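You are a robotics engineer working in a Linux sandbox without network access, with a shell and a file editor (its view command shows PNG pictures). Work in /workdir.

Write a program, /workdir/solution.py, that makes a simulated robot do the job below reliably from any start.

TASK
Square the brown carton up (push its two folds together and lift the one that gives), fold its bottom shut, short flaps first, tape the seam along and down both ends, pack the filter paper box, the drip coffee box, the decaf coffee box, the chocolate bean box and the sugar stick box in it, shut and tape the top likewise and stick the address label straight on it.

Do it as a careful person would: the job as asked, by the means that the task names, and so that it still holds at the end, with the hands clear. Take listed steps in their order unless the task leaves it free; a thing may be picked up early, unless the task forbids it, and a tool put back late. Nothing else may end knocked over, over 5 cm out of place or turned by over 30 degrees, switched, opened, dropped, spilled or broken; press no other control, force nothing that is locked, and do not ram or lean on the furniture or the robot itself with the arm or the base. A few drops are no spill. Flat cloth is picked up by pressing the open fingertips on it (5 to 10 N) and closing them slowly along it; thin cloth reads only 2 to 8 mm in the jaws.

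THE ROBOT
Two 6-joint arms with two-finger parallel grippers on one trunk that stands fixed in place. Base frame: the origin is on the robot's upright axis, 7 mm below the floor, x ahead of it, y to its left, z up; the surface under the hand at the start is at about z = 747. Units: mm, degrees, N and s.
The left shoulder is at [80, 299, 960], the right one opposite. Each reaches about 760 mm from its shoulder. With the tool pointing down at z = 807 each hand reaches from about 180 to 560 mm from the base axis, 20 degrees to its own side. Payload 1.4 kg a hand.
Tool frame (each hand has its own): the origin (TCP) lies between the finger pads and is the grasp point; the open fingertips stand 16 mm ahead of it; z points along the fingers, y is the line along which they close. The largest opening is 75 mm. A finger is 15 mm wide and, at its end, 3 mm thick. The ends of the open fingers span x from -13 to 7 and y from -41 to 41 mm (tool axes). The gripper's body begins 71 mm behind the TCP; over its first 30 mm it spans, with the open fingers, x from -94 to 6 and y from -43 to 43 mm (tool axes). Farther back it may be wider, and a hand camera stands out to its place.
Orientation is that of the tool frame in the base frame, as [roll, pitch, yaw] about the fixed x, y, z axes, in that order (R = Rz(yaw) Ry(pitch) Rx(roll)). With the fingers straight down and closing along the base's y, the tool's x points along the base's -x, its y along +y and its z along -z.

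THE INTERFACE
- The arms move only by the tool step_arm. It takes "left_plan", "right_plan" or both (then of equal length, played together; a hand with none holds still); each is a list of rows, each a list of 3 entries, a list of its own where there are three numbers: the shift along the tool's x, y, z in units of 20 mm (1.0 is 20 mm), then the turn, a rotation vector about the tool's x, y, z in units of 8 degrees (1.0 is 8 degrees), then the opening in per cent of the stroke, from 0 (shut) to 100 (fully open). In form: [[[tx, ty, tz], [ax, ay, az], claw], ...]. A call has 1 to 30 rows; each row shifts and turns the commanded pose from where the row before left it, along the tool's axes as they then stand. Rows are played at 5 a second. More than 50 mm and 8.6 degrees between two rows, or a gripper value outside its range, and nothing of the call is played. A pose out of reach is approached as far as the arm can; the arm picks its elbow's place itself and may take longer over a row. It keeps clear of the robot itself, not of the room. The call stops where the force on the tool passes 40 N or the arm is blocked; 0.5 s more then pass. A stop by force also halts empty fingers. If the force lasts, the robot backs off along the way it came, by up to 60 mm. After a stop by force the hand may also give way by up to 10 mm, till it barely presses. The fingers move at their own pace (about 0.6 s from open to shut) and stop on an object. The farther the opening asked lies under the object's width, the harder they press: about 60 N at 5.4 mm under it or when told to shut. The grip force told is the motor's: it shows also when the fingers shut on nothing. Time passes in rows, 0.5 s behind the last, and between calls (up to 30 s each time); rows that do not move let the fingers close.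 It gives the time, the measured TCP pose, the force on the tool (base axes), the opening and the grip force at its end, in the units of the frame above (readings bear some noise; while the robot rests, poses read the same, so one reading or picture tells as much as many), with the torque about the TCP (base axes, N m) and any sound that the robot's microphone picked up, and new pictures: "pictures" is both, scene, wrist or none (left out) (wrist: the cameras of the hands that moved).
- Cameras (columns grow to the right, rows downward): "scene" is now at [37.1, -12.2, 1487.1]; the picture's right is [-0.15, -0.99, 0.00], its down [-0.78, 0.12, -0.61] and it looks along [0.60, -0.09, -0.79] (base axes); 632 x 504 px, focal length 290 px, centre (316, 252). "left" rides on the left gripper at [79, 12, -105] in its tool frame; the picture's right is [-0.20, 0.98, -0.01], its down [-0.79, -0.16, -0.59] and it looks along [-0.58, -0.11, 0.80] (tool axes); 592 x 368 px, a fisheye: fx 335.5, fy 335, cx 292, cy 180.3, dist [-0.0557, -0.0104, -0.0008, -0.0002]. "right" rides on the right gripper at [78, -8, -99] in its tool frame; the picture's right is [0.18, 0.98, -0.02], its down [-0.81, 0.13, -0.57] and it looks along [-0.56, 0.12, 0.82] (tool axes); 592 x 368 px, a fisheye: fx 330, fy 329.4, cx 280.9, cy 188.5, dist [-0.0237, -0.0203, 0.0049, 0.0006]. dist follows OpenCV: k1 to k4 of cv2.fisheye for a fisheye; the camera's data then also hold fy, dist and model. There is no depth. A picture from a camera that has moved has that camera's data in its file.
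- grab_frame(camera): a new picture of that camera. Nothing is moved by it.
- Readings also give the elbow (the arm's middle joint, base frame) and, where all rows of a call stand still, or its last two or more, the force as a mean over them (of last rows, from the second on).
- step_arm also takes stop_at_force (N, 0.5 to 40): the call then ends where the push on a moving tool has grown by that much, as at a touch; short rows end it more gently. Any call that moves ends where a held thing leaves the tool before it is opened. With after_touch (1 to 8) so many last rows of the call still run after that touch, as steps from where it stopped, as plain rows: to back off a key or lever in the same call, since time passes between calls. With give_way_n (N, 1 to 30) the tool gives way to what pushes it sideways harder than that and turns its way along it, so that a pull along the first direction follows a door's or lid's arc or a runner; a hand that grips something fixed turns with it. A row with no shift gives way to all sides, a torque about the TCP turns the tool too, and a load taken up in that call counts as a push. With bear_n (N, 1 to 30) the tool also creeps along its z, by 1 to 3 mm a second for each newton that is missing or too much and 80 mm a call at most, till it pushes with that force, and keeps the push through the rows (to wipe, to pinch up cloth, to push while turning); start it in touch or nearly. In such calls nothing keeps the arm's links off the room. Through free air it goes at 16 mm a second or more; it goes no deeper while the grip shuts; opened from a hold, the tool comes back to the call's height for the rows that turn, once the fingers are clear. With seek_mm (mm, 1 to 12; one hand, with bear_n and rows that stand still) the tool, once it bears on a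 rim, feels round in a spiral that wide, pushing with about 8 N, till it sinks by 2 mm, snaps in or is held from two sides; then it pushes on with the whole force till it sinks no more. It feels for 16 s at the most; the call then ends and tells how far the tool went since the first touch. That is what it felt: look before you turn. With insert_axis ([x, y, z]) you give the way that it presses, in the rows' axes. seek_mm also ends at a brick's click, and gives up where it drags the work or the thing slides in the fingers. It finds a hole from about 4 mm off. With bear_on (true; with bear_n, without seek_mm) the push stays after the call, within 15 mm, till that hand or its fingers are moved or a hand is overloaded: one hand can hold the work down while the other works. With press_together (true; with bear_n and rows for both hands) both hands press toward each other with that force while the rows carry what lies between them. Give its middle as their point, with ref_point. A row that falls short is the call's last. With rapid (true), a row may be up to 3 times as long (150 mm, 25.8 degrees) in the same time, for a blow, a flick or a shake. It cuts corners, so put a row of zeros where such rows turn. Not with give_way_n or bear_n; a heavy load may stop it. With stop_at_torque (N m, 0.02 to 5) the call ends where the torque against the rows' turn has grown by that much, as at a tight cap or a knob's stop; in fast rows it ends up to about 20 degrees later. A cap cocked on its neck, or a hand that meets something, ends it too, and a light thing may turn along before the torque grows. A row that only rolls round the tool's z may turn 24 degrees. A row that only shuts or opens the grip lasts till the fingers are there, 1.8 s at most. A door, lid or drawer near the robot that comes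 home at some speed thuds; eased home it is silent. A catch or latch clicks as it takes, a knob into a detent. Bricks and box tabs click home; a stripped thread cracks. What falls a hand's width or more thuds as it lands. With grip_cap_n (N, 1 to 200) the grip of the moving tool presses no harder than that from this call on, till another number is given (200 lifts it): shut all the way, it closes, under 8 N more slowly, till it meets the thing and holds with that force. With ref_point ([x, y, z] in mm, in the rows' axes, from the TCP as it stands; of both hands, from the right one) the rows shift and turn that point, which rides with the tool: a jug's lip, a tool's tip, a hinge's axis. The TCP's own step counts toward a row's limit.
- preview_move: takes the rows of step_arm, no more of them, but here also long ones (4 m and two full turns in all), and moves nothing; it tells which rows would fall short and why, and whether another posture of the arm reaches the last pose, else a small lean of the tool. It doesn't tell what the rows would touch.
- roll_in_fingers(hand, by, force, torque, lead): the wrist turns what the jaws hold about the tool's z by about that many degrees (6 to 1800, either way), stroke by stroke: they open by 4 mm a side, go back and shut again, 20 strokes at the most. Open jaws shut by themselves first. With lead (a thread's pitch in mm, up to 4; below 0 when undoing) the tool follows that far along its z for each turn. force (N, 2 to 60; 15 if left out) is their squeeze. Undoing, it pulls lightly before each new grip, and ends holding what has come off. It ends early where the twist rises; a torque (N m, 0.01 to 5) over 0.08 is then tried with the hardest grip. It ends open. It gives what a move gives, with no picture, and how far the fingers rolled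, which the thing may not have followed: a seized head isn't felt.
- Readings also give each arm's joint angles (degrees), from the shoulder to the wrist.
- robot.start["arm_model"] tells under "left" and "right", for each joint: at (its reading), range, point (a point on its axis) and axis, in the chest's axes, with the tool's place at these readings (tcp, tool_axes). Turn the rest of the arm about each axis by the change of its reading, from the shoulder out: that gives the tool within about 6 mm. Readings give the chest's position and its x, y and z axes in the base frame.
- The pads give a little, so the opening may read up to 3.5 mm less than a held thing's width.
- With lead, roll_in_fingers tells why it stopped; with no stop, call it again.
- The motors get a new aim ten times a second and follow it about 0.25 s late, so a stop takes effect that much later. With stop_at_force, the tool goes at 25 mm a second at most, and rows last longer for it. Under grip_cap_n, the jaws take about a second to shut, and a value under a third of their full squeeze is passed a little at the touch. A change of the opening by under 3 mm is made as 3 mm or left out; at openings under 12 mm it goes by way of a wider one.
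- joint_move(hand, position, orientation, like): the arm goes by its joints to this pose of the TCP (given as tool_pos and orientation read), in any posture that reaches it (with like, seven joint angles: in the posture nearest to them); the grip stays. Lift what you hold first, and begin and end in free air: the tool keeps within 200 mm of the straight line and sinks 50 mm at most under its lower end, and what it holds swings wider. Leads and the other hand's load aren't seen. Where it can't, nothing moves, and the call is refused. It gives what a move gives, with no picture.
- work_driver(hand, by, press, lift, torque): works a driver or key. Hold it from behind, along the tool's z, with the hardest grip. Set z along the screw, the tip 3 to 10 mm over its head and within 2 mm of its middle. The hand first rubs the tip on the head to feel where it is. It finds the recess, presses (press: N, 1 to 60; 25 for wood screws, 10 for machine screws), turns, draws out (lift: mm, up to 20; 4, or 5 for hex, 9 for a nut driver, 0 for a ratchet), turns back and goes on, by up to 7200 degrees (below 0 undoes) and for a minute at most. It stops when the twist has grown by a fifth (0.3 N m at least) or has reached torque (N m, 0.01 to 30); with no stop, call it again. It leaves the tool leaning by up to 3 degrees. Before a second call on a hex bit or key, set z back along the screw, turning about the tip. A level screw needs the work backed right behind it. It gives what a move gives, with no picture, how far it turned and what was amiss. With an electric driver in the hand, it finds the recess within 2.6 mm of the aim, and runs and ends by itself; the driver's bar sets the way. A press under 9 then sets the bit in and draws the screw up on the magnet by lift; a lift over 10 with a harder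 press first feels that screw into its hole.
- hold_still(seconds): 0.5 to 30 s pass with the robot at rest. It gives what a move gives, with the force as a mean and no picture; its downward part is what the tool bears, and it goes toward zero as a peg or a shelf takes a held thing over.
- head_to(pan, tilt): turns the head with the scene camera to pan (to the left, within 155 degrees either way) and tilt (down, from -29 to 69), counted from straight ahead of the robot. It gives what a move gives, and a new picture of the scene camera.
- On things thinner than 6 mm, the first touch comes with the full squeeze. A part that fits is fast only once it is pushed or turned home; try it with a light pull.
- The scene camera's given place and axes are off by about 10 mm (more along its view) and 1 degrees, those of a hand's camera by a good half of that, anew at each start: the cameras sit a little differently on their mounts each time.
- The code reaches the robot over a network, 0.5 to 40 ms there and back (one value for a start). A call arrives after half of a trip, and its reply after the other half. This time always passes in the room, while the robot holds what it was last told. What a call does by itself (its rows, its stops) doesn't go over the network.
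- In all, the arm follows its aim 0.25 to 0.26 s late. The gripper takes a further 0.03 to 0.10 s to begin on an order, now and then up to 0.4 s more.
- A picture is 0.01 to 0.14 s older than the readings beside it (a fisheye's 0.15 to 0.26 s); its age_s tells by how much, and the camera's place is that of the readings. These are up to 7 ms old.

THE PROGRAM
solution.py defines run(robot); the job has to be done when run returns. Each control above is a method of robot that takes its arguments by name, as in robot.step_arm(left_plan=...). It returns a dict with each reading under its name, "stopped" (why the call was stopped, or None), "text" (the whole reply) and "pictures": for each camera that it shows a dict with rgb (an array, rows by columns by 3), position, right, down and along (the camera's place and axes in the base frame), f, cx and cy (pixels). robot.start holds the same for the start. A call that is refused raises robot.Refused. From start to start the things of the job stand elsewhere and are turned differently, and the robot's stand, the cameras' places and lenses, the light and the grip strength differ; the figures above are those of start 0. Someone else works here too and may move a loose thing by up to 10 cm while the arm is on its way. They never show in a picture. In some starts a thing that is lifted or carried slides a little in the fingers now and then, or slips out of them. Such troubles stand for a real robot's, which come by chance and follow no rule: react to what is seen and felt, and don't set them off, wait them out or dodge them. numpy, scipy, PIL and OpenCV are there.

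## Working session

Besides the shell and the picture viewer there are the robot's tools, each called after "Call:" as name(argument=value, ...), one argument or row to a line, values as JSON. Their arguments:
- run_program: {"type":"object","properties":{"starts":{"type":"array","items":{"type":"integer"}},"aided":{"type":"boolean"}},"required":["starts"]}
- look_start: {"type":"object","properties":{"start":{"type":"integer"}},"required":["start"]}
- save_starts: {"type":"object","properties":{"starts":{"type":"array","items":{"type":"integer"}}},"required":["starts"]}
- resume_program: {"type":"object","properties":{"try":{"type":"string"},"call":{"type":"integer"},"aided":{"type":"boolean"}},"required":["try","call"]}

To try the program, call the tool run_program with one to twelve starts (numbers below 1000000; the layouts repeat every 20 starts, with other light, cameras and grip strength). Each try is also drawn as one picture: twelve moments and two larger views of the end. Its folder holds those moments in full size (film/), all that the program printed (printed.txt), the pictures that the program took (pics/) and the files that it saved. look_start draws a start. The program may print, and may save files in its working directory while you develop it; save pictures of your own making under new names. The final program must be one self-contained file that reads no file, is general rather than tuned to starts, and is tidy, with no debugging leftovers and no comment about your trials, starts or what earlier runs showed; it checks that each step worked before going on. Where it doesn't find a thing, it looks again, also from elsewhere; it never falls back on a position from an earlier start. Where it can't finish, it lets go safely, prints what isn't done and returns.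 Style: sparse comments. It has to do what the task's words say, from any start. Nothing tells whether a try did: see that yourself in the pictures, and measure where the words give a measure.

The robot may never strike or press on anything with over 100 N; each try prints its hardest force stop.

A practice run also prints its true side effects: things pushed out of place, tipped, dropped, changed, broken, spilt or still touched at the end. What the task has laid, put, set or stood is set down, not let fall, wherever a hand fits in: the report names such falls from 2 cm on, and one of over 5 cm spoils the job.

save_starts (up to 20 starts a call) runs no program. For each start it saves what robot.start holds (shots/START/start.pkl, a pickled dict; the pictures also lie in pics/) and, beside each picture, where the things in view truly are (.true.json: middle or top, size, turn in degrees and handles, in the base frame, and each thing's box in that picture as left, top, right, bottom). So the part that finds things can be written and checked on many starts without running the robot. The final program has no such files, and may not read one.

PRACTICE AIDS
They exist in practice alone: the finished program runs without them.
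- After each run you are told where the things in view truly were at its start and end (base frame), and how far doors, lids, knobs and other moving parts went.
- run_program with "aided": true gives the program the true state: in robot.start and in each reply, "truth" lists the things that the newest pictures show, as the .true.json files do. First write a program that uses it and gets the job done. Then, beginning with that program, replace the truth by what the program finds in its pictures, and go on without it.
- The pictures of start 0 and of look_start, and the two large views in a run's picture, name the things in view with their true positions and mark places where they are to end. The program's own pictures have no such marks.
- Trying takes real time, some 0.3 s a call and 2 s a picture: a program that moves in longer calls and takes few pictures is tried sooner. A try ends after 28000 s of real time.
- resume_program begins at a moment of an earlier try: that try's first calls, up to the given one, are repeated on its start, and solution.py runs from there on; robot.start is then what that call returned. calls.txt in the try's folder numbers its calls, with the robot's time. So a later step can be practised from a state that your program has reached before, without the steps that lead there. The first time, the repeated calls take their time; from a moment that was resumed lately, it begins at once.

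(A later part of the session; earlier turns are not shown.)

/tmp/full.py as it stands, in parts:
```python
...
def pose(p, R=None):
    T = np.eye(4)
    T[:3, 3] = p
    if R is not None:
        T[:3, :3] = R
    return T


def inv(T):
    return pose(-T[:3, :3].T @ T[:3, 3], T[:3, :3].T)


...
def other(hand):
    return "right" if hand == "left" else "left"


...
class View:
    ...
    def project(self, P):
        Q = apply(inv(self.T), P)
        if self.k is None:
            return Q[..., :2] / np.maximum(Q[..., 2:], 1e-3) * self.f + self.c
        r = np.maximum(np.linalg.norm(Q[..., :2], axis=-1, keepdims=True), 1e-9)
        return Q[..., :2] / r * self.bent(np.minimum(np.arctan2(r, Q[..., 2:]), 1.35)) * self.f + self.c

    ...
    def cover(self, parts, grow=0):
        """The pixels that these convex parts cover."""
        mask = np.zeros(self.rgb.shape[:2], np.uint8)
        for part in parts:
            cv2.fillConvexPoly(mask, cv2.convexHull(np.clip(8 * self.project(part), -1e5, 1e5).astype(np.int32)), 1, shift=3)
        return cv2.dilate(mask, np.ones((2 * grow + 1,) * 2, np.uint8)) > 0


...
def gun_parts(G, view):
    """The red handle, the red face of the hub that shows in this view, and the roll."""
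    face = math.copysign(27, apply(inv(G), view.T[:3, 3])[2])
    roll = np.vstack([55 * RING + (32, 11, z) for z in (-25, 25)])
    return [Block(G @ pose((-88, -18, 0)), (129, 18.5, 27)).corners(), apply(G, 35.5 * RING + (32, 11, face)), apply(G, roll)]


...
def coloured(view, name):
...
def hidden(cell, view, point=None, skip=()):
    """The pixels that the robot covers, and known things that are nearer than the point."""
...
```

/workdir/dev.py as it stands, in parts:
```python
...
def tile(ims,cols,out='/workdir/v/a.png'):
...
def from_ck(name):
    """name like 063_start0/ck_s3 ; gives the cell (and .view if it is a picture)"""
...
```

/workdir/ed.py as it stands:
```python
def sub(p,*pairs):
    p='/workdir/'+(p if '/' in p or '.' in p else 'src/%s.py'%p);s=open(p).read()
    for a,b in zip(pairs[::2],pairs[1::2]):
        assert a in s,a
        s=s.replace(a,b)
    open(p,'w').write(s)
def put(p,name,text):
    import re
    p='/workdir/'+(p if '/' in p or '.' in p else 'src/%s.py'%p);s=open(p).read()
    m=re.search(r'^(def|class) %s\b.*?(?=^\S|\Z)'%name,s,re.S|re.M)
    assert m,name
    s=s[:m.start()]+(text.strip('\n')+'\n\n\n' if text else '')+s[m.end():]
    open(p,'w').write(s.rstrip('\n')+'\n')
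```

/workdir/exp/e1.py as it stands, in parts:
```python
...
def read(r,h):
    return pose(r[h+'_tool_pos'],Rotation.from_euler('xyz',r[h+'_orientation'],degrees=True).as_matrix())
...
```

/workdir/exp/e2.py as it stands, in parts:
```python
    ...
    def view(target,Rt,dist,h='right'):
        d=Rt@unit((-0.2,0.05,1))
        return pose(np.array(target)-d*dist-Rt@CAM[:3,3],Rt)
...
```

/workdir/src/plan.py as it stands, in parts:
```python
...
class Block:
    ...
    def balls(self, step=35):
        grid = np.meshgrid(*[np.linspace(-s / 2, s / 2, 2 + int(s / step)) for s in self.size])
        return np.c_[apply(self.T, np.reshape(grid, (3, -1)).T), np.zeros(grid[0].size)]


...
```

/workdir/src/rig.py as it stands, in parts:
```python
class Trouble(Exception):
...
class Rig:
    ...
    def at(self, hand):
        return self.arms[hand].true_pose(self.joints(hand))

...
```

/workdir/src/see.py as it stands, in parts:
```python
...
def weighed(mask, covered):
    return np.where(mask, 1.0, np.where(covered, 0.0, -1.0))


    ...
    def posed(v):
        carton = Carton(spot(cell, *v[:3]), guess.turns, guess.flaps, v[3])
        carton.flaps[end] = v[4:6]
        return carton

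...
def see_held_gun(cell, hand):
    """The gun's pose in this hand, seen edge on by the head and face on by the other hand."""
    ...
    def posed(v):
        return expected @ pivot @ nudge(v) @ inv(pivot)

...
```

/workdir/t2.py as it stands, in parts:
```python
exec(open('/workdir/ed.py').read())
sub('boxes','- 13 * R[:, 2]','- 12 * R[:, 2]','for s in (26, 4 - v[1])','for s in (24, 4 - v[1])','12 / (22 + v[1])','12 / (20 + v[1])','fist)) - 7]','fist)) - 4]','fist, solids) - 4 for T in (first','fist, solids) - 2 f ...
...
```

```bash
cd /workdir && cat src/see.py
```

```text
# Hue, saturation and lightness ranges, in log chromaticity about the camera's white.
COLOURS = {"table": (95, 160, 0.14, 9, 0), "carton": (-82, -30, 0.12, 0.58, 0), "red": (-33, 24, 0.45, 9, 0),
           "roll": (-75, -30, 0.45, 9, 0), "label": (-180, 180, 0, 0.22, 1.45), "sheet": (-180, 180, 0, 0.2, 1.1),
           "filter paper box": (-180, 180, 0, 0.2, 1.15), "drip coffee box": (-73, -34, 0.55, 9, 0),
           "decaf coffee box": (163, 200, 0.33, 9, 0), "chocolate bean box": (0, 60, 0.2, 0.8, 0),
           "sugar stick box": (-105, -73, 0.45, 9, 0)}


def chroma(view):
    smooth = cv2.GaussianBlur(view.rgb.astype(np.float32), (0, 0), 0.7)
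    logs = np.log(smooth + 8)
    return logs[..., 0] - logs[..., 1] + 1j * (logs[..., 2] - logs[..., 1]), smooth.mean(2)


def middling(tints):
    return np.median(tints.real) + 1j * np.median(tints.imag)


def white_balance(views):
    """A camera's tint on white things; the table's lightness and tint; the saturation of any broad green surface."""
    tint, light = (np.array(a) for a in zip(*map(chroma, views)))
    pale = (np.abs(tint - (0.06 - 0.12j)) < 0.22) & (light < 225)
    white = middling(tint[pale & (light > np.percentile(light[pale], 96))])
    table = ((tint - white) * np.exp(-2.3j)).real > 0.15
    green = (np.abs(np.angle(white - tint, deg=True) - 5) < 25) & (np.abs(np.abs(tint - white) - 0.32) < 0.17)
    return white, np.median(light[table]), middling(tint[table]) - white, abs(middling(tint[green]) - white) if green.mean() > 0.01 else 0


def coloured(view, name):
    if not hasattr(view, "tint"):
        tint, light = chroma(view)
        view.tint, view.light = (tint - view.white[0]) * (light < 236), light / view.white[1]
    first, last, weakest, strongest, darkest = COLOURS[name]
    hue, strength = np.angle(view.tint, deg=True), np.abs(view.tint)
    if name == "decaf coffee box":
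        weakest = max(weakest, view.white[3] + 0.12)
    return ((hue - first) % 360 <= last - first) & (strength >= weakest) & (strength < strongest) & (view.light > darkest)


def bare(view):
    return coloured(view, "table") & (np.abs(view.tint / view.white[2] - 1) < 0.45)


def grown(mask, by):
    return cv2.dilate(mask.astype(np.uint8), np.ones((2 * by + 1,) * 2, np.uint8)) > 0


def blobs(mask, least):
    """The mask's patches, largest first, each as its outline."""
    outlines = cv2.findContours(mask.astype(np.uint8), cv2.RETR_EXTERNAL, cv2.CHAIN_APPROX_NONE)[0]
    return [c[:, 0] for c in sorted(outlines, key=cv2.contourArea, reverse=True) if cv2.contourArea(c) >= least]


def filled(view, outlines):
    return cv2.drawContours(np.zeros(view.rgb.shape[:2], np.uint8), list(outlines), -1, 1, -1) > 0


def hidden(cell, view, point=None, skip=()):
    """The pixels that the robot covers, and known things that are nearer than the point."""
    eye = view.T[:3, 3]
    mask = view.cover([PLATE.corners()] * (view.camera == "scene"), 2).astype(np.uint8)
    for hand, (q, width) in view.hands.items():
        balls = arm_balls(hand, q, hand_balls(width), whole=True)
        for *centre, radius in balls[:32] if hand == view.camera else balls:
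            if (centre - eye) @ view.T[:3, 2] > radius:
                at = view.project(centre + (radius + 5) * np.vstack([view.T[:3, :3].T, np.zeros(3)]))
                cv2.circle(mask, tuple(at[3].astype(int).tolist()), int(np.linalg.norm(at - at[3], axis=1).max() * 1.1) + 1, 1, -1)
    if point is not None:
        nearer = [b for b in cell.solids("table", "trunk", *skip).blocks if b.T[2, 3] + b.size.max() / 2 > point[2]
                  and np.linalg.norm(b.T[:3, 3] - eye) < np.linalg.norm(point - eye) and (b.T[:3, 3] - eye) @ view.T[:3, 2] > 30]
        mask |= view.cover([b.balls(60)[:, :3] for b in nearer])
    return mask > 0


def match(layers, start, span, samples=60):
    """Fit outlines to pictures. Each layer is a view, its pixels' weights, and the convex parts shape(v) to lay over them.
    Gives the parameters v that cover the most weight, how well the first layer is filled, and that weight."""
    start, span = np.array(start, float), np.array(span, float)
    windows = []
    for view, weights, shape in layers:
        seen = view.project(np.vstack([p for step in np.vstack([np.diag(span), -np.diag(span)]) for p in shape(start + step)]))
        low, high = (np.clip(p, 0, weights.shape[::-1]).astype(int) for p in (seen.min(0) - 8, seen.max(0) + 8))
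        if (high - low).min() < 4:
            return start, 0.0, 0.0
        zoom = 360 / (high - low).max()
        field = cv2.resize(weights[low[1]:high[1], low[0]:high[0]].astype(np.float32), None, fx=zoom, fy=zoom)
        windows.append((view, shape, low, zoom, field, cv2.GaussianBlur(field, (0, 0), max(2, 0.9 * zoom))))

    def drawn(v, view, shape, low, zoom, field, _):
        canvas, parts = np.zeros(field.shape, np.uint8), shape(v)
        points = 8 * ((view.project(np.vstack(parts)) - low + 0.5) * zoom - 0.5)
        for part in np.split(np.clip(points, -1e5, 1e5).astype(np.int32), np.cumsum([len(p) for p in parts])[:-1]):
            cv2.fillConvexPoly(canvas, cv2.convexHull(part), 1, shift=3)
        return canvas

    def score(v):
        doubt, canvases = 0.002 * np.sum(((v - start) / span) ** 2), [drawn(v, *w) for w in windows]
        return sum((cv2.mean(w[5], c)[0] - doubt) * cv2.countNonZero(c) / w[3] ** 2 for w, c in zip(windows, canvases))

    v = search(score, start - span, start + span, samples=samples, seeds=[start])[1]
    for step in (1.0, -0.5):
        simplex = v + step * np.vstack([np.zeros(len(v)), np.diag(np.minimum(span, 3))])
        v = minimize(lambda u: -score(u), v, method="Nelder-Mead", options={"initial_simplex": simplex, "xatol": 0.1, "fatol": 9}).x
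    covered = windows[0][4][drawn(v, *windows[0]) > 0]
    return v, covered.sum() / (np.maximum(np.abs(covered), 0.2).sum() + 1), score(v)


def weighed(mask, covered):
    return np.where(mask, 1.0, np.where(covered, 0.0, -1.0))


def on_table(cell, view, outline, height=0.0):
    return view.on_plane(outline, (0, 0, cell.table + height))


def footprint(points):
    """Middle, turn of the longer side, and sides of the smallest rectangle round the points."""
    (x, y), (a, b), turn = cv2.minAreaRect(points[:, :2].astype(np.float32))
    return vec(x, y, wrap(turn + 90 * (b > a), 180)), max(a, b), min(a, b)


def patches(cell, view, mask, height, sizes):
    """The mask's patches over the table whose longer side lies within the sizes, with their footprints."""
    for outline in blobs(mask, 12):
        if view.rays(outline)[:, 2].max() < -0.1:
            middle, length, _ = footprint(on_table(cell, view, outline, height))
            if sizes[0] < length < sizes[1] and cell.inland(middle) > -60:
                yield outline, middle


def find_table(cell, view, points):
    over = points[(np.abs(points[:, :2] - (430, 50)) < (280, 380)).all(1) & (np.abs(points[:, 2] - 755) < 50), 2]
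    cell.table = max(over, key=lambda z: np.sum(np.abs(over - z) < 2)) - 13
    cell.blocks["table"] = [Block(pose((600, 0, cell.table - 50)), (1400, 3000, 100))]
    outlines = blobs(opened(bare(view) & ~hidden(cell, view), 3), 1500)
    if not outlines:
        raise Trouble("the table is not in sight")
    cell.edges = ConvexHull(on_table(cell, view, np.vstack(outlines))[:, :2]).equations


def find_sheet(cell, view):
    """The instruction sheet that stands on the table, to keep clear of it."""
    paper = opened(filled(view, blobs(coloured(view, "sheet") & ~hidden(cell, view), 1500)), 15)
    for outline in blobs(paper, 1500):
        lower = outline[outline[:, 1] > outline[:, 1].max() - 70]
        hull = cv2.approxPolyDP(cv2.convexHull(on_table(cell, view, lower)[:, :2].astype(np.float32)), 20, True)[:, 0]
        sides = [(a, b) for a, b in zip(hull, np.roll(hull, 1, 0)) if abs(a[1] - b[1]) > 200 and cell.inland((a + b) / 2) > 0]
        if sides:
            a, b = min(sides, key=lambda ends: ends[0][0] + ends[1][0])
            turn = wrap(math.degrees(math.atan2(*(a - b)[::-1])) - 90, 180)
            v, quality, _ = match([(view, weighed(paper, False), lambda v: [sheet_block(spot(cell, *v)).corners()])],
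                                  (*(a + b) / 2, turn), (40, 60, 12))
            note('sheet', v, round(quality, 2))
            if quality > 0.7:
                cell.blocks.setdefault("sheet", []).append(sheet_block(spot(cell, *v)))


def find_flat_in(cell, view):
    mask = opened(filled(view, blobs(opened(coloured(view, "carton"), 3) & (cell.inland(ground(cell, view)) > 0), 500)), 9)
    starts = [(*cell.flat[:2, 3], heading(cell.flat))] if cell.flat is not None else []
    for _, (x, y, turn) in patches(cell, view, mask, 8, (250, 520)):
        starts.append((*((x, y) + 75 * rz(wrap(turn - 90, 180))[:2, 1]), wrap(turn - 90, 180)))
    for start in starts:
        weights = carton_weights(cell, view, vec(*start[:2], cell.table))
        v, quality, _ = match([(view, weights, lambda v: [flat_block(spot(cell, *v)).corners()])], start, (50, 50, 20))
        vnote('flat', v, round(quality, 2))
        if quality > 0.7 and abs(v[2]) < 65:
            cell.card_light = np.median(view.light[view.cover([flat_block(spot(cell, *v)).corners()]) & (weights > 0)])
            return spot(cell, *v)


def ground(cell, view):
    rays = view.rays(np.dstack(np.indices(view.rgb.shape[:2])[::-1]))
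    return view.T[:3, 3] + rays * ((cell.table - view.T[2, 3]) / np.minimum(rays[..., 2:], -0.01))


def carton_weights(cell, view, middle):
    """Brown counts for less where the room beyond the table, the tape roll or the orange box may be brown too."""
    brown = opened(coloured(view, "carton") | coloured(view, "roll"), 2) > 0
    similar = [b.corners() for n in ("gun", "sheet", "drip coffee box") for b in cell.blocks.get(n, [])]
    doubtful = (cell.inland(ground(cell, view)) < 0) | view.cover(similar, 1)
    covered = hidden(cell, view, middle, ["carton"]) | (coloured(view, "sheet") & ("label" in cell.holding.values()))
    weights = weighed(brown | filled(view, blobs(brown & ~doubtful, 500)), covered)
    return np.where((doubtful | hidden(cell, view)) & (weights > 0), 0.3, weights)


def find_gun_in(cell, view, expected=None):
    mask = coloured(view, "red")
    found = [middle[:2] for _, middle in patches(cell, view, opened(mask, 2), 48, (55, 190))]
    starts = [] if expected is None else [(*expected[:2, 3], heading(expected))]
    for hub, handle in itertools.permutations(found, 2):
        if 100 < np.linalg.norm(hub - handle) < 155:
            turn = math.degrees(math.atan2(*(hub - handle)[::-1])) - 12
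            starts.append((*(hub - rz(turn)[:2, :2] @ (32, 11)), turn))
    layer = view, weighed(mask, hidden(cell, view)), lambda v: gun_parts(raised(spot(cell, *v), 29), view)[:2]
    for start in starts:
        v, quality, _ = match([layer], start, (15, 15, 10), 10)
        vnote('gun', v, round(quality, 2))
        if quality > 0.7:
            return raised(spot(cell, *v), 29)


def find_label_in(cell, view):
    fits = []
    for outline, middle in patches(cell, view, opened(coloured(view, "label"), 2), FEEDER[2], (70, 135)):
        face = filled(view, [cv2.convexHull(outline)])
        dark = (view.light < 0.45 * np.median(view.light[face])) & ~bare(view)
        if np.mean(dark[grown(face, 7) & ~grown(face, 2)]) > 0.25:
            fits.append(match([(view, weighed(face, hidden(cell, view)),
                                lambda v: [Block(raised(spot(cell, *v), FEEDER[2]), LABEL).corners()])], (*middle[:2], wrap(middle[2], 90)), (15, 15, 20), 10))
    v, quality, _ = max(fits, key=lambda fit: fit[1], default=(None, 0, 0))
    vnote('label', v, round(quality, 2))
    return raised(spot(cell, *v), FEEDER[2]) if quality > 0.75 else None


def find_box_in(cell, view, name):
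    white, known = name == "filter paper box", cell.blocks.get(name, [])
    others = ["gun", "feeder", "sheet"] + [n for n in BOXES if white and n != name] + ["carton"] * (cell.carton is not None)
    mask = coloured(view, name) & ~view.cover([b.corners() for n in others for b in cell.blocks.get(n, [])], 1)
    mask = opened(cv2.morphologyEx((mask & ~hidden(cell, view)).astype(np.uint8), cv2.MORPH_CLOSE, np.ones((3, 3), np.uint8)), 3)
    fits = []
    for outline, middle in patches(cell, view, mask, 25, (35, 190)):
        patch = filled(view, [cv2.convexHull(outline)])
        lit = np.percentile(view.light[patch], 80)
        if lit < (1.3 if white else 0.6):
            continue
        top = filled(view, [cv2.convexHull(np.argwhere(patch & (view.light > 0.75 * lit))[:, ::-1].astype(np.int32))])
        covered = hidden(cell, view, vec(*middle[:2], cell.table + 20), [name])
        for block in known:
            expected = view.cover([block.corners()])
            shown = expected & ~grown(covered, 1)
            if shown.sum() < 0.85 * expected.sum() and np.sum(shown & patch) > 0.72 * np.sum(shown | patch):
                return block
        for order in ((0, 1, 2), (0, 2, 1), (1, 2, 0)):
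            size = BOXES[name][list(order)]
            v, quality, weight = match([(view, weighed(top, covered), lambda v: [lying(cell, v, size).corners()[1::2]]),
                                        (view, 0.5 * weighed(patch, covered | (view.light < 0.55 * lit)),
                                         lambda v: [lying(cell, v, size).corners()])], middle, (25, 25, 90), 30)
            fitted = view.cover([lying(cell, v, size).corners()], 1)
            vnote('  ', order, round(quality, 2), round(weight / (top.sum() + 0.5 * patch.sum()), 2))
            if quality * np.mean(fitted[patch]) > 0.65:
                doubt = (order[2] != 2) * (0.03 + 0.3 * np.mean(covered[fitted]))
                fits.append((weight / (top.sum() + 0.5 * patch.sum()) - doubt, lying(cell, v, size)))
    quality, block = max(fits, key=lambda fit: fit[0], default=(0, None))
    vnote(name[:5], round(quality, 2), len(fits))
    return block


def lying(cell, v, size):
    return Block(raised(spot(cell, *v), size[2] / 2), size)


def fit_carton(cell, view, guess, reach):
    """The carton near its guessed place, with the lean of its walls and of its open flaps."""
    end = int(guess.turns > 1)
    loose = 0.01 + 25 * (guess.turns % 2) * (guess.flaps[end] < 45)

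    def posed(v):
        carton = Carton(spot(cell, *v[:3]), guess.turns, guess.flaps, v[3])
        carton.flaps[end] = v[4:6]
        return carton

    def shrunk(v):
        carton = posed(v)
        return [p + v[6] / 100 * (carton.body[:3, 3] - p) for p in carton.parts()]

    start = (*guess.place[:2, 3], heading(guess.place), 0, *guess.flaps[end], 1)
    span = (reach, reach, 8 + reach / 4, 0.01 + 25 * (guess.flaps[0, 0] < 45), *loose, 3)
    weights = carton_weights(cell, view, guess.body[:3, 3] - 40 * UP)
    v, quality, weight = match([(view, weights, shrunk)], start, span, 2 * reach)
    outline = view.cover(posed(v).parts(), 2)
    spill = np.sum((weights == 1) & grown(outline, 12) & ~outline) / max(np.sum((weights != 0) & outline), 1)
    shading = np.mean((view.cover(posed(v).lid()) == (view.light > 0.75 * cell.card_light))[outline & (weights > 0)])
    vnote('  fit', guess.turns, v.round(), round(quality, 2), round(spill, 2), round(shading, 2))
    return quality - 2 * spill, shading, posed(np.r_[v[:4], np.where(guess.flaps[end] < 45, np.minimum(v[4:6], 30), guess.flaps[end])])


def find_carton_in(cell, view, rolls=(0,)):
    """Its outline is much the same however it is rolled; the lit top tells these apart."""
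    known, fits = cell.carton, []
    for n in rolls:
        for reach in (25, 130) * (0 <= known.turns + n <= 3):
            quality, shading, carton = fit_carton(cell, view, known.at(known.place, n), reach)
            if quality > 0.6:
                fits.append((quality + shading - 0.15 * abs(n), carton))
            if quality > 0.82:
                break
    return max(fits, key=lambda fit: fit[0], default=(0, None))[1]


def glances(cell):
    """Pictures to search in: as things stand, with the hands out of the way, then from elsewhere."""
    yield cell.look()
    cell.rest()
    for gaze in ((0, 56), (25, 48), (-25, 48)):
        yield cell.look(gaze=gaze)
    for hand in HANDS:
        if not cell.holding[hand]:
            for T in (chain(hand, vec(*q))[-1] for q in (SURVEY[4], SURVEY[-1])):
                if ease(hand, T, hand_balls(STROKE), cell.solids(beside=hand)) > 15:
                    cell.travel(hand, T, STROKE, dwell=2)
                    yield cell.look(hand)
            cell.rest(hand)


def look_for(cell, name, finder, *args):
    for view in glances(cell):
        found = finder(cell, view, *args)
        if found is not None:
            return found
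    raise Trouble("the %s is nowhere to be seen" % name)


def alike(expected, found, within=12):
    return found is not None and gap(expected, found)[0] < within and abs(wrap(heading(found) - heading(expected), 180)) < within


def confirm(cell, name, place, seen_there):
    """The arms may hinder a last look, so a place that a clear look has since borne out is not doubted again."""
    if not seen_there and not alike(place, cell.doubted, 4):
        cell.doubted = place
        raise Trouble("the %s is not where it was" % name)


def set_carton(cell, carton):
    cell.carton, cell.blocks["carton"] = carton, [carton.block]


def see_carton(cell, rolls=(0,)):
    set_carton(cell, look_for(cell, "carton", find_carton_in, rolls))
    return cell.carton


def confirm_carton(cell):
    if cell.carton is None:
        return confirm(cell, "carton", cell.flat, alike(cell.flat, find_flat_in(cell, cell.look())))
    found = find_carton_in(cell, cell.look())
    confirm(cell, "carton", cell.carton.place, alike(cell.carton.place, found and found.place))


def confirm_box(cell, hand, name):
    """A close look from the hand, which also mends small errors in the box's turn and sideways place."""
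    view, box = cell.look(hand), cell.blocks[name][0]
    inside, around = (view.cover([Block(box.T, box.size + (m, m, 0)).corners()]) for m in (0, 50))
    own = blobs(opened(coloured(view, name) & (inside | around & (cell.inland(ground(cell, view)) > 20)), 3), 300)
    own = filled(view, own and [cv2.convexHull(np.vstack(own))])
    weights = np.select([own, bare(view), hidden(cell, view)], [1, -1, 0], -0.15)
    v, quality, _ = match([(view, weights, lambda v: [lying(cell, v, box.size).corners()])], (*box.T[:2, 3], heading(box.T)), (15, 15, 20), 20)
    error = inv(box.T) @ lying(cell, v, box.size).T
    note('  hover', error[:2, 3].round(), round(heading(error)), round(quality, 2))
    there = quality > 0.7 and np.all(np.abs((*error[:2, 3], heading(error))) < (27, 14, 22))
    confirm(cell, name, box.T, there)
    if there:
        box.T = box.T @ pose((0, error[1, 3], 0), error[:3, :3])
    return box.T


def see_flat(cell):
    cell.flat = look_for(cell, "flat carton", find_flat_in)
    cell.blocks["carton"] = [flat_block(cell.flat)]
    return cell.flat


def see_gun(cell):
    G = look_for(cell, "tape gun", find_gun_in)
    cell.blocks["gun"] = gun_blocks(G)
    return G


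def see_held_gun(cell, hand):
    """The gun's pose in this hand, seen edge on by the head and face on by the other hand."""
    expected, pivot = cell.at(hand) @ inv(cell.gun_grip), pose(cell.gun_grip[:3, 3])

    def posed(v):
        return expected @ pivot @ nudge(v) @ inv(pivot)

    def layers(view):
        red, covered = coloured(view, "red"), hidden(cell, view) & (np.abs(view.tint) < 0.2)
        return [(view, weighed(red, covered), lambda v: gun_parts(posed(v), view)[:2]),
                (view, weighed(red | coloured(view, "roll"), covered), lambda v: gun_parts(posed(v), view))]

    v, quality, _ = match(layers(cell.look(other(hand))) + layers(cell.look()), np.zeros(6), (20, 8, 5, 2, 2, 15))
    note('  held', v.round(1), round(quality, 2))
    if quality < 0.35:
        raise Trouble("the tape gun is not seen in the %s hand" % hand)
    return posed(v)


def see_label(cell):
    cell.label = look_for(cell, "address label", find_label_in)
    cell.blocks["feeder"] = feeder_blocks(cell.label)
    return cell.label


def see_boxes(cell):
    missing = [n for n in BOXES if n not in cell.packed][::-1]
    cell.rest()
    for view in glances(cell):
        for name in missing[:]:
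            block = find_box_in(cell, view, name)
            if block:
                cell.blocks[name] = [block]
                missing.remove(name)
        if not missing:
            return
    raise Trouble("the %s is nowhere to be seen" % missing[0])


def get_ready(cell):
    views = survey(cell)
    points = fit_calibration(cell, views)
    cell.white = {c: white_balance([v for v in views if v.camera == c]) for c in HANDS + ("scene",)}
    view = cell.look()
    find_table(cell, view, points)
    find_sheet(cell, view)


def find_things(cell):
    cell.gun_home = see_gun(cell)
    see_label(cell)
    see_flat(cell)
    see_boxes(cell)
```

```bash
cd /workdir && sed -n 40,80p dev.py; for s in 16 237 234; do grep -B2 "not seen" runs/079_start$s/log.txt | grep held | tr '\n' ';'; echo; done; python3 vw.py 079_start16 from=320;  python3 vw.py 079_start237 from=315 | cut -c1-60; python3 vw.py 079_start234 from=940; sed -n 1,103p src/things.py | grep -nE -A16 'def gun_parts|^GUN|^ROLLER|^BOXES' | head -60
```

```text
    return im
def use_cal(s):
    d=pickle.load(open(f'/workdir/cal/{s}.pkl','rb'))
    for h in HANDS: ZERO[h],_,FOOTING[h]=d[h]
    return d
def layout(s,boxes=True):
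    K=json.load(open(f'/workdir/cal/{s}_truth.json'))
    if isinstance(K,list): K={t['name']:t for t in K}
    K={**true_things(s),**K}
    tp=lambda n:pose(K[n]['centre'],rz(K[n]['yaw']))
    c=Cell.__new__(Cell);c.table=min(t['foot_top_z'][0] for n,t in K.items() if n.endswith('box'))
    c.blocks={'trunk':TRUNK,'table':[Block(pose((600,0,c.table-50)),(1400,3000,100))]}
    for n,t in K.items():
        if n.endswith('box') and boxes: c.blocks[n]=[Block(tp(n),t['size'])]
    c.gun_home=tp('red tape gun');c.blocks['gun']=gun_blocks(c.gun_home)
    c.blocks['feeder']=[Block(tp('address label')@pose((0,20,-37)),(120,145,75))]
    k=K['brown carton inside'];c.flat=pose((*k['top'][:2],c.table),rz(k['yaw']+90))@pose((44.5,0,0))
    if boxes: c.blocks['carton']=[Block(c.flat@pose((0,-75,6)),(253,372,12))]
    c.K=K;return c
def from_ck(name):
    """name like 063_start0/ck_s3 ; gives the cell (and .view if it is a picture)"""
    os.environ['DRY']=os.environ['KEEP']='1';d=os.getcwd();os.chdir('/tmp/dry_start0')
    if 'back_' not in globals(): exec(open('/workdir/exp/common.py').read().replace("LOG=open('log.txt','w')","LOG=sys.stdout"),globals())
    os.chdir(d)
    if not name: return
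    class F(FakeRobot):
        r={}
        def put(s,*a):pass
    c,x=resumed(F(0),(name if name[0]=='/' else '/workdir/runs/'+name)+'.pkl')
    if 'view' in x: c.view=x['view'];c.view.rgb=cv2.imdecode(x['png'],1);c.view.white=c.white[c.view.camera]
    return c
def why(c,h,T,balls,skip=()):
    q,m=solve_arm(h,T);B=arm_balls(h,q,balls);W=arm_balls(h,q,balls,True)
    g={n:Solids(bl).gaps(B) for n,bl in c.blocks.items() if n not in skip}
    n=min(g,key=lambda n:g[n].min());i=g[n].argmin()
    print(q.round(),round(m),n,round(g[n].min()),i,(B[i]-(0,0,c.table,0)).round(),T[:3,2].round(2),'self',round(Solids([],W[-6:]).room(W[:len(balls)])))
IMS=[]
def spy(size=260,only=None):
    """draw every match() into IMS"""
    global match
    M=match
  held [ 4.8  2.2  2.3 -0.9 -2.8 -0.2] 0.31;TROUBLE the tape gun is not seen in the right hand tape_seam:2492 pass_gun:1765 see_held_gun:1333;  held [ 6.8  2.   3.  -0.8 -3.   0.4] 0.31;TROUBLE the tape gun is not seen in the right hand tape_seam:2492 pass_gun:1765 see_held_gun:1333;  held [ 5.8  0.1  3.  -1.2 -3.   0.3] 0.31;TROUBLE the tape gun is not seen in the right hand tape_seam:2492 pass_gun:1765 see_held_gun:1333;  held [11.1  5.6  2.7  0.  -3.3  3.1] 0.3;TROUBLE the tape gun is not seen in the right hand tape_seam:2492 pass_gun:1765 see_held_gun:1333;
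  held [-1.2 -0.5  0.3 -1.9  0.6  0.2] 0.91;  held [ 7.2 -1.9 -1.3  0.3 -0.3 -2.5] 0.27;TROUBLE the tape gun is not seen in the right hand tape_seam:2495 free_hands:2510 pass_gun:1774 see_held_gun:1333;
  held [-0.5 -0.3  0.5 -1.6  0.2  0.3] 0.9;  held [ 0.6 -1.6 -1.6 -1.3  0.5 -2.3] 0.24;TROUBLE the tape gun is not seen in the right hand tape_seam:2495 free_hands:2510 pass_gun:1774 see_held_gun:1333;
331 332 334r 345l 346 356 357 359r 371l 372 382 383 385r 397l 398 410 411 413r 424l 425
317r 318 328l 329 339 340 341 344 356 359 371 372 375 376 37
948r 949 959l 960 973 974
69:ROLLER, ROLLER_RADIUS = vec(140, -47, 0), 12.0
70:GUN_WEIGHT, GUN_MIDDLE = 4.6, vec(18, -3, -5)
71:GUN_BALLS = np.array([[x, -18, 0, 18] for x in range(-140, -20, 25)]
72-                     + [[31 + 35 * math.cos(a), 12 + 35 * math.sin(a), 0, 32] for a in np.arange(0, 6.28, 0.8)]
73-                     + [[110, -30, 0, 28], [140, -47, 15, 14], [140, -47, -15, 14]], float)
74-
75-
76-def gun_blocks(G):
77-    parts = ((-90, -18, -5), (135, 24, 40)), ((31, 8, 0), (112, 112, 58)), ((115, -35, 0), (80, 50, 58))
78-    return [Block(G @ pose(middle), size) for middle, size in parts]
79-
80-
81:BOXES = {"filter paper box": vec(100, 55, 28), "drip coffee box": vec(95, 52, 40), "decaf coffee box": vec(95, 52, 40),
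82-         "chocolate bean box": vec(75, 48, 34), "sugar stick box": vec(85, 40, 30)}
83-LABEL, FEEDER = vec(100, 76, 0), vec(118, 120, 75)
84-RING = np.array([[math.cos(a), math.sin(a), 0] for a in np.linspace(0, 2 * math.pi, 24, endpoint=False)])
85-
86-
87:def gun_parts(G, view):
88-    """The red handle, the red face of the hub that shows in this view, and the roll."""
89-    face = math.copysign(27, apply(inv(G), view.T[:3, 3])[2])
90-    roll = np.vstack([55 * RING + (32, 11, z) for z in (-25, 25)])
91-    return [Block(G @ pose((-88, -18, 0)), (129, 18.5, 27)).corners(), apply(G, 35.5 * RING + (32, 11, face)), apply(G, roll)]
92-
93-
94-def flat_block(flat):
95-    return Block(flat @ pose((0, -75, 5)), (253, 372, 10))
96-
97-
98-def sheet_block(foot):
99-    return Block(foot @ pose((0, 0, 0), ry(28)) @ pose((2, 0, 148)), (4, 420, 297))
100-
101-
102-def feeder_blocks(label):
103-    return [Block(label @ pose((33, 0, -FEEDER[2] / 2)), FEEDER), Block(label, LABEL + (0, 0, 4))]
```

```bash
cd /workdir && sed -n 80,100p dev.py; cat > /tmp/b2.py <<'E'
exec(open('/workdir/dev.py').read());from_ck('');vnote=lambda *a:None
ims=[]
for ck in ('079_start16/ck_v345','079_start237/ck_v328','079_start234/ck_v959','079_start6/ck_v777'):
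    c=from_ck(ck);v=c.view;red=coloured(v,'red');G=c.at('right')@inv(c.gun_grip)
    im=v.rgb.copy()
    for p in gun_parts(G,v): cv2.polylines(im,[cv2.convexHull(v.project(p).astype(np.int32))],True,(0,255,0))
    m=v.cover(gun_parts(G,v)[:2],0);t=v.tint[m];print(v.white[0],np.percentile(np.angle(t,deg=True),(10,50,90)),np.percentile(abs(t),(10,50,90)),np.median(v.rgb[m],0))
    ims+=[cv2.resize(np.vstack([im,np.dstack([red*255,coloured(v,'roll')*255,hidden(c,v)*120]).astype(np.uint8)]),None,fx=.5,fy=.5)]
tile(ims,4)
E
python3 /tmp/b2.py
```

```text
    M=match
    def match(layers,*a):
        out=M(layers,*a);v=out[0]
        view,w,shape=layers[-1];P=view.project(np.vstack(shape(v)));c=(P.max(0)+P.min(0))/2;r=np.ptp(P,axis=0).max()*0.72;k=size/(2*r)
        A=np.array([[k,0,(r-c[0])*k],[0,k,(r-c[1])*k]])
        for im,sh in [((255*(view.rgb/255.)**0.7).astype(np.uint8),shape)]+[(np.dstack([(w*100+128).astype(np.uint8)]*3),sh) for _,w,sh in layers][:only]:
            im=cv2.warpAffine(im,A,(size,size),flags=cv2.INTER_NEAREST)
            for p in sh(v): cv2.polylines(im,[cv2.convexHull(((view.project(p)-c+r)*k).round().astype(np.int32))],True,(0,255,0))
            IMS.append(im)
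        return out
def vnote(*a): print(*a)
(0.041330576-0.09993863j) [-88.9 -22.5 -12.3] [0.2 0.9 1.1] [72. 32. 21.]
(0.035168886-0.21564388j) [-80.7 -34.1 -26.6] [0.2 1.  1.2] [57. 26.  9.]
(0.059729576-0.21688056j) [-72.4 -34.2 -26.5] [0.1 1.  1.2] [65. 29. 11.]
(0.020123005-0.09972286j) [-78.1 -14.7  -7.2] [0.1 0.6 0.9] [68. 40. 30.]
```

View /workdir/v/a.png

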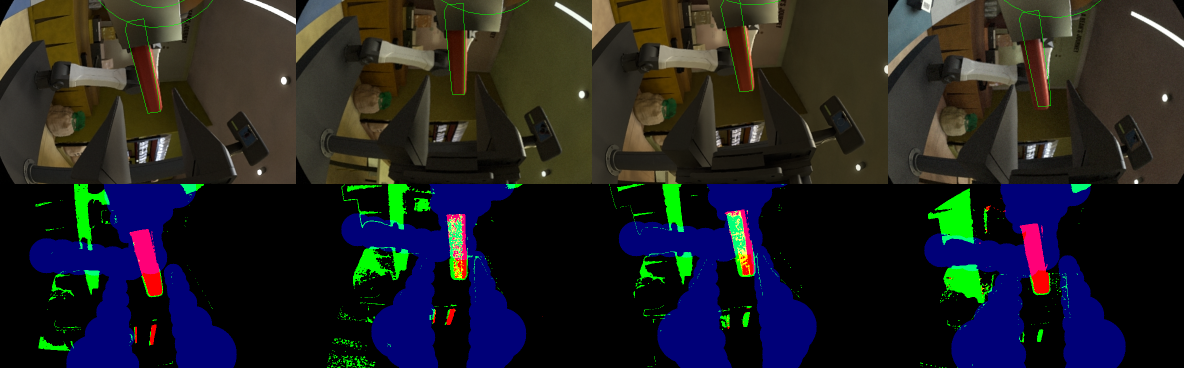

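```bash
cd /workdir && cat > evg.py <<'E'
exec(open('/workdir/dev.py').read());from_ck('');vnote=lambda *a:None
out=[];note=lambda *a:out.append('%s %.2f'%(re.sub(r' +',' ',str(a[1].round().astype(int))).replace('[ ','['),a[2]))
run=sys.argv[1]
for s in sys.argv[2:]:
    L=sorted(int(f.split('_v')[1][:-4]) for f in glob.glob(f'/workdir/runs/{run}_start{s}/ck_v*.pkl'));out.clear()
    for n in L:
        if n+1 not in L or len(out)>3: continue
        c=from_ck(f'{run}_start{s}/ck_v{n}');v=c.view
        if v.camera=='scene' or c.holding[other(v.camera)]!='gun': continue
        w=from_ck(f'{run}_start{s}/ck_v{n+1}').view
        c.look=lambda cam='scene':w if cam=='scene' else v
        try: see_held_gun(c,other(v.camera))
        except Trouble: pass
    print(s,*out)
E
python3 evg.py 079 16 237 234 10 > /tmp/old.txt & python3 - <<'E'
import time;time.sleep(2)
exec(open('/workdir/ed.py').read())
sub('src/see.py','"roll": (-75, -30, 0.45, 9, 0), "label"','"handle": (-47, 24, 0.45, 9, 0), "roll": (-75, -30, 0.45, 9, 0),\n           "label"',
'''        red, covered = coloured(view, "red"), hidden(cell, view) & (np.abs(view.tint) < 0.2)
        return [(view, weighed(red, covered), lambda v: gun_parts(posed(v), view)[:2]),
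''','''        red, covered = coloured(view, "red"), hidden(cell, view) & (np.abs(view.tint) < 0.25)
        if view.camera == "left":
            covered |= view.cover([Block(expected @ pose((20, 0, -28)), (140, 140, 0)).balls()[:, :3]])
        return [(view, weighed(coloured(view, "handle"), covered), lambda v: gun_parts(posed(v), view)[:1]),
                (view, weighed(red, covered), lambda v: gun_parts(posed(v), view)[1:2]),
''','seen edge on by the head and face on by the other hand."""','seen edge on by the head and face on by the other hand; a plate hides much from the left one."""',
'if quality < 0.35:\n        raise Trouble("the tape gun is not','if quality < 0.4:\n        raise Trouble("the tape gun is not')
E
python3 evg.py 079 16 237 234 10; wait; cat /tmp/old.txt
```

```text
16 [-2 -2 3 -2 0 -3] 0.89 [-3 -6 0 -1 1 -6] 0.86 [-6 1 3 -2 0 -3] 0.89 [-9 4 2 -2 0 -2] 0.87
237 [-3 -1 2 -2 -1 -2] 0.88 [1 1 1 -2 1 -1] 0.97 [-4 2 0 -3 0 2] 0.99 [0 0 -2 -2 0 -1] 0.89
234 [1 0 5 -2 -1 -2] 0.89 [1 1 1 -2 0 -2] 0.97 [3 -4 2 2 2 0] 0.99 [2 -1 0 -4 -2 -1] 0.91
10 [-4 -2 2 -1 -1 -1] 0.89 [-6 1 2 -2 1 -2] 0.96 [-5 7 -1 -2 0 2] 0.98 [0 1 0 -1 0 -1] 0.90
16 [6 1 3 -1 -3 0] 0.30 [7 0 3 -1 -2 -1] 0.31 [2 4 4 -1 -3 1] 0.31 [2 11 4 0 -3 4] 0.30
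237 [-1 0 3 0 -1 -2] 0.59 [1 1 1 -2 1 -1] 0.93 [-4 2 0 -2 0 2] 0.92 [2 1 -1 1 0 -2] 0.27
234 [1 2 5 -1 -1 -1] 0.44 [1 1 1 -2 0 -2] 0.90 [2 -5 2 0 1 0] 0.92 [2 5 0 -2 -1 2] 0.42
10 [5 -2 2 0 -2 -1] 0.81 [-5 1 1 -2 1 -2] 0.91 [-5 7 -2 -2 0 2] 0.90 [15 0 0 -1 -1 -2] 0.80
```

```bash
cd /workdir && cat src/label.py; ./lg 079 220 10 10 | head -14; for s in 6 10 222 227 235; do ./lg 079 $s 10 10 | tail -2 | tr '\n' ';'; echo; done
```

```text
# On the near flap and along the seam, as the instruction sheet shows.
LABEL_SPOT = pose((-24, 0, 0), rz(-90))
PINCH, END_FOR_END = pose((0, 0, 9)), pose((0, 0, 0), rz(180))


def label_grip(skew=10, flip=-1):
    """The hand on the label's near edge, one finger above it and one below."""
    R = rz(skew) @ axes((1, 0, 0), x=(0, math.copysign(1, flip), 0))
    return pose((10 - LABEL[0] / 2, -30 * math.sin(math.radians(skew)), 0), R) @ inv(PINCH)


def bent(grip, bend, twist=0):
    """The same hold, with the label's edge bent up as the hand slopes."""
    pinch = grip @ PINCH
    return pose(pinch[:3, 3], rotv((twist, bend, 0)) @ pinch[:3, :3]) @ inv(PINCH)


def peeling_way(label, skew, flip, bend, twist):
    marks = -31 * rz(skew)[:, 0], (0, 0, 0), (0, 0, bend / 9), (-3, 0, 25), (0, 0, 100)
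    return [label @ pose(p) @ bent(label_grip(skew, flip), bend, twist) for p in marks]


def peeling_plan(cell):
    balls, solids = hand_balls(24)[8:], Solids(cell.solids("feeder").blocks + cell.blocks["feeder"][:1])

    def score(v):
        strain = np.abs(v - (0, 0, 15, 0)) @ (0.06, 0, 0.1, 0.15) + 3 * max(math.hypot(*v[2:]) - 40, 0)
        return min(12, *(ease("right", T, balls, solids) for T in peeling_way(cell.label, *v))) - strain

    seeds = [(skew, flip, 15, -skew / 4) for skew in (-55, -25, 0, 30, 60) for flip in (-1, 1)]
    return search(score, (-75, -1, 0, -25), (75, 1, 40, 25), 11.8, 200, seeds)


def hold_label(cell, hand, grip):
    cell.label_grip = grip
    cell.hold(hand, "label", moved(inv(grip), np.array([[0, 0, 0, 62]])))


def peel_label(cell):
    see_label(cell)
    value, v = peeling_plan(cell)
    note('label plan', round(value), v)
    way = peeling_way(cell.label, *v)
    cell.travel("right", way[0], 24)
    cell.settle("right")
    cell.move({"right": way[1:3]}, speed=30)
    cell.settle("right")
    cell.grip("right", 0, grip_cap_n=40)
    cell.taken_at = way[2]
    hold_label(cell, "right", label_grip(*v[:2]))
    cell.move({"right": way[3:]}, speed=30)
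    snap(cell, 'off')


def fit_label(cell, expected, pivot, span):
    """The label, shifted from where it is expected and turned about a point of it."""
    def posed(v):
        return expected @ pose(pivot + vec(*v[:2], 0), rz(v[2])) @ pose(-pivot)

    view = cell.look()
    weights = weighed(filled(view, blobs(coloured(view, "sheet"), 100)), hidden(cell, view))
    weights[view.cover([b.corners() for b in cell.blocks.get("sheet", [])], 1)] = 0
    v, quality, _ = match([(view, weights, lambda v: [Block(posed(v), LABEL).corners()])], np.zeros(3), span)
    note('  held label', v, round(quality, 2))
    return posed(v) if quality > 0.6 else None


def show_label(cell, hand, place):
    """Holds the label up to the head, to see how it lies in the hand."""
    cell.travel(hand, place @ cell.label_grip, speed=120)
    cell.settle(hand)
    found = fit_label(cell, cell.at(hand) @ inv(cell.label_grip), (cell.label_grip @ PINCH)[:3, 3], (10, 10, 50))
    if found is None:
        cell.hold(hand)
        raise Trouble("the label is not seen in the %s hand" % hand)
    hold_label(cell, hand, inv(found) @ cell.at(hand))
    snap(cell, 'shown')
    return found


def facing_head(point):
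    return pose(point, axes(unit(EYE - point), x=(1, 0, 0)))


def meeting_ease(cell, label):
    stage = {"right": Goal(label @ cell.label_grip), "left": Goal(label @ END_FOR_END @ label_grip())}
    room = [ease(h, stage[h].T @ pose((0, 0, z)), hand_balls(44), cell.solids()) for h in HANDS for z in (0, -45)]
    return min(room) if min(room) < 0 else min(25, cell.apart(stage), *room)


def label_meeting(cell):
    """Where the right hand can offer the label, either side up, so that the left one gets at its far edge."""
    over = 180 * (cell.label_grip[2, 1] > 0)

    def place(v):
        return facing_head(v[:3] + cell.table * UP) @ pose((0, 0, 0), rotv((*v[3:5], 0)) @ rz(v[5]) @ rx(over))

    value, v = search(lambda v: meeting_ease(cell, place(v)) - max(math.hypot(*v[3:5]) - 15, 0) / 2,
                      (250, -100, 240, -30, -30, 30), (330, 100, 370, 30, 30, 160), 24)
    note('meeting', round(value), v.round())
    return place(v)


def pass_label(cell):
    """The right hand may have had to take it at a slant; the left one takes it square, as laying it straight needs."""
    for _ in range(3):
        label = show_label(cell, "right", label_meeting(cell))
        if meeting_ease(cell, label) > 8:
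            break
    T = label @ END_FOR_END @ label_grip()
    cell.travel("left", T @ pose((0, 0, -45)), 44)
    cell.go("left", T, speed=40)
    cell.settle("left")
    snap(cell, 'offered')
    cell.grip("left", 0, grip_cap_n=40)
    cell.grip("right", 24)
    cell.hold("right")
    hold_label(cell, "left", label_grip())
    cell.taken_at = laying_way(cell, cell.carton.rim @ LABEL_SPOT)[2]
    cell.go("right", pose(-20 * label[:3, 0]) @ cell.aim("right") @ pose((0, 0, -35)), speed=30)
    snap(cell, 'passed')
    cell.rest("right")


def laying_way(cell, target):
    """From above the lid down onto it, and the way off the label."""
    return [target @ pose(p) @ bent(cell.label_grip, 28) for p in ((18, 0, 68), (6, 0, 30), (0, 0, 5), (-35, 0, 12))]


def pinning_hand(cell, target, beside):
    """How the right hand stands to press on the label, clear of the left one."""
    balls, solids = hand_balls(0), cell.solids("carton")

    def score(v):
        stages = [{"right": Goal(tip(apply(target, (x, 0, z)), slant(*v)), push=-force * UP), "left": Goal(T)}
                  for T in beside for x, z, force in ((-15, 0, 9), (-15, 0, 0), (-15, 40, 0), (42, 40, 0))]
        room = [min(cell.apart(s, balls), ease("right", s["right"].T, balls, solids)) for s in stages]
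        return min(20, *room) - v[1] / 10

    value, v = search(score, (-30, 0, -180), (180, 45, 180), 19, 200)
    note('pin', round(value), v)
    return slant(*v)


def lay_label(cell):
    show_label(cell, "left", facing_head(apply(cell.carton.rim, (-80, 0, 120))) @ pose((0, 0, 0), rz(-90) @ ry(15)))
    target = see_carton(cell).rim @ LABEL_SPOT
    way = laying_way(cell, target)
    pinning = pinning_hand(cell, target, way[2:])

    def pin(x, z=0, force=0):
        return Goal(tip(apply(target, (x, 0, z)), pinning), 0, -force * UP)

    cell.go("left", way[0], speed=60, joints=True)
    cell.settle("left")
    snap(cell, 'over')
    cell.move({"left": way[1:3]}, speed=30)
    cell.settle("left", within=2)
    snap(cell, 'laid')
    cell.hold("left")
    cell.label_laid = True
    try:
        cell.travel("right", pin(30, 40).T, 0, grip_cap_n=200)
        cell.move({"right": [pin(x, *a) for x in (35, 12, -12) for a in ((12,), (0,), (0, 9), (0, 9), (0,), (12,))][:-2]}, speed=40, dwell=2)
        snap(cell, 'pinned')
    finally:
        cell.grip("left", 12, grip_cap_n=200)
        cell.go("left", way[3], speed=20)
    snap(cell, 'away')
    cell.move({"right": [pin(-12), pin(-12, 12), pin(30, 40)]}, speed=40)
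    cell.rest()


def label_on_lid(cell):
    found = fit_label(cell, see_carton(cell).rim @ LABEL_SPOT, np.zeros(3), (25, 25, 25))
    if found is None:
        raise Trouble("the label is not seen on the carton")
    return found


def rub_label(cell):
    label = label_on_lid(cell)

    def dab(x, z=0, force=0):
        return Goal(label @ tip((x, 0, z), slant(80, 12, 0)), 44, -force * UP)

    cell.travel("left", dab(0, 20).T, 44)
    cell.move({"left": [dab(x, *a) for x in (0, 20, 39, -20, -39) for a in ((12,), (0,), (0, 9), (0, 9), (0,), (12,))]}, speed=50)
    cell.rest()
    snap(cell, 'done')


def stick_label(cell):
    if not cell.label_laid:
        if not any(cell.holding.values()):
            to_bench(cell, FOLDING, lambda: np.all(np.less(gap(cell.carton.place, spot(cell, *FOLDING)), (45, 14))))
            peel_label(cell)
        if cell.holding["right"]:
            pass_label(cell)
        lay_label(cell)
    rub_label(cell)
    if abs(heading(inv(label_on_lid(cell)) @ cell.carton.rim @ LABEL_SPOT)) > 8:
        raise Trouble("the label does not lie straight on the carton")
STEP 10 stick the label on call 973 t 1771 11:24 cpu 162
carton@974 3 [493 97] -4 off [0 0] 0 shear 0 [90 90] err [-2 2] -1
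label plan 10 [1.5 0.5 36.4 0.7]
off 986 [1 2 3] [-1 0 -2] 0.2 [365 -427 883] y -95.0 t 44
meeting 1 [280 -54 259 3 6 88]
 edge 0.2 pass_label show_label travel
 edge 0.2 stick_label pass_label show_label
 edge 0.2 stick_label pass_label show_label
 edge 0.2 stick_label pass_label show_label
 held label [6.8 -0.2 -0.4] 1.0
shown 994 [-1 1 -3] [0 0 0] 44.8 [284 -42 995] y -180.0 t 155
meeting -103 [250 -100 240 3 -12 82]
TROUBLE the right hand cannot reach [244 -155 981] stick_label:2433 pass_label:2341 show_label:2304 travel:831
meeting -103 [250 -100 240 3 -12 82]
carton@939 3 [491 98] -4 off [0 0] 0 shear 0 [90 90] err [-1 2] -1; held label [4 -3.1 -0.8] 1.0;
carton@813 3 [490 111] -4 off [0 0] 0 shear 0 [90 90] err [-3 7] -1; held label [1.9 -6.8 0.6] 1.0;
carton@1381 3 [491 99] -3 off [0 0] 0 shear 0 [90 90] err [0 3] -1; held label [1.3 -0.2 3] 1.0;
carton@921 3 [494 97] -5 off [0 0] 0 shear 0 [90 90] err [0 1] -2; held label [2.9 -2.9 -1] 1.0;
carton@1047 3 [478 95] -6 off [0 0] 0 shear 0 [90 90] err [-1 2] -1; held label [2.6 -3.5 -0.2] 1.0;
```

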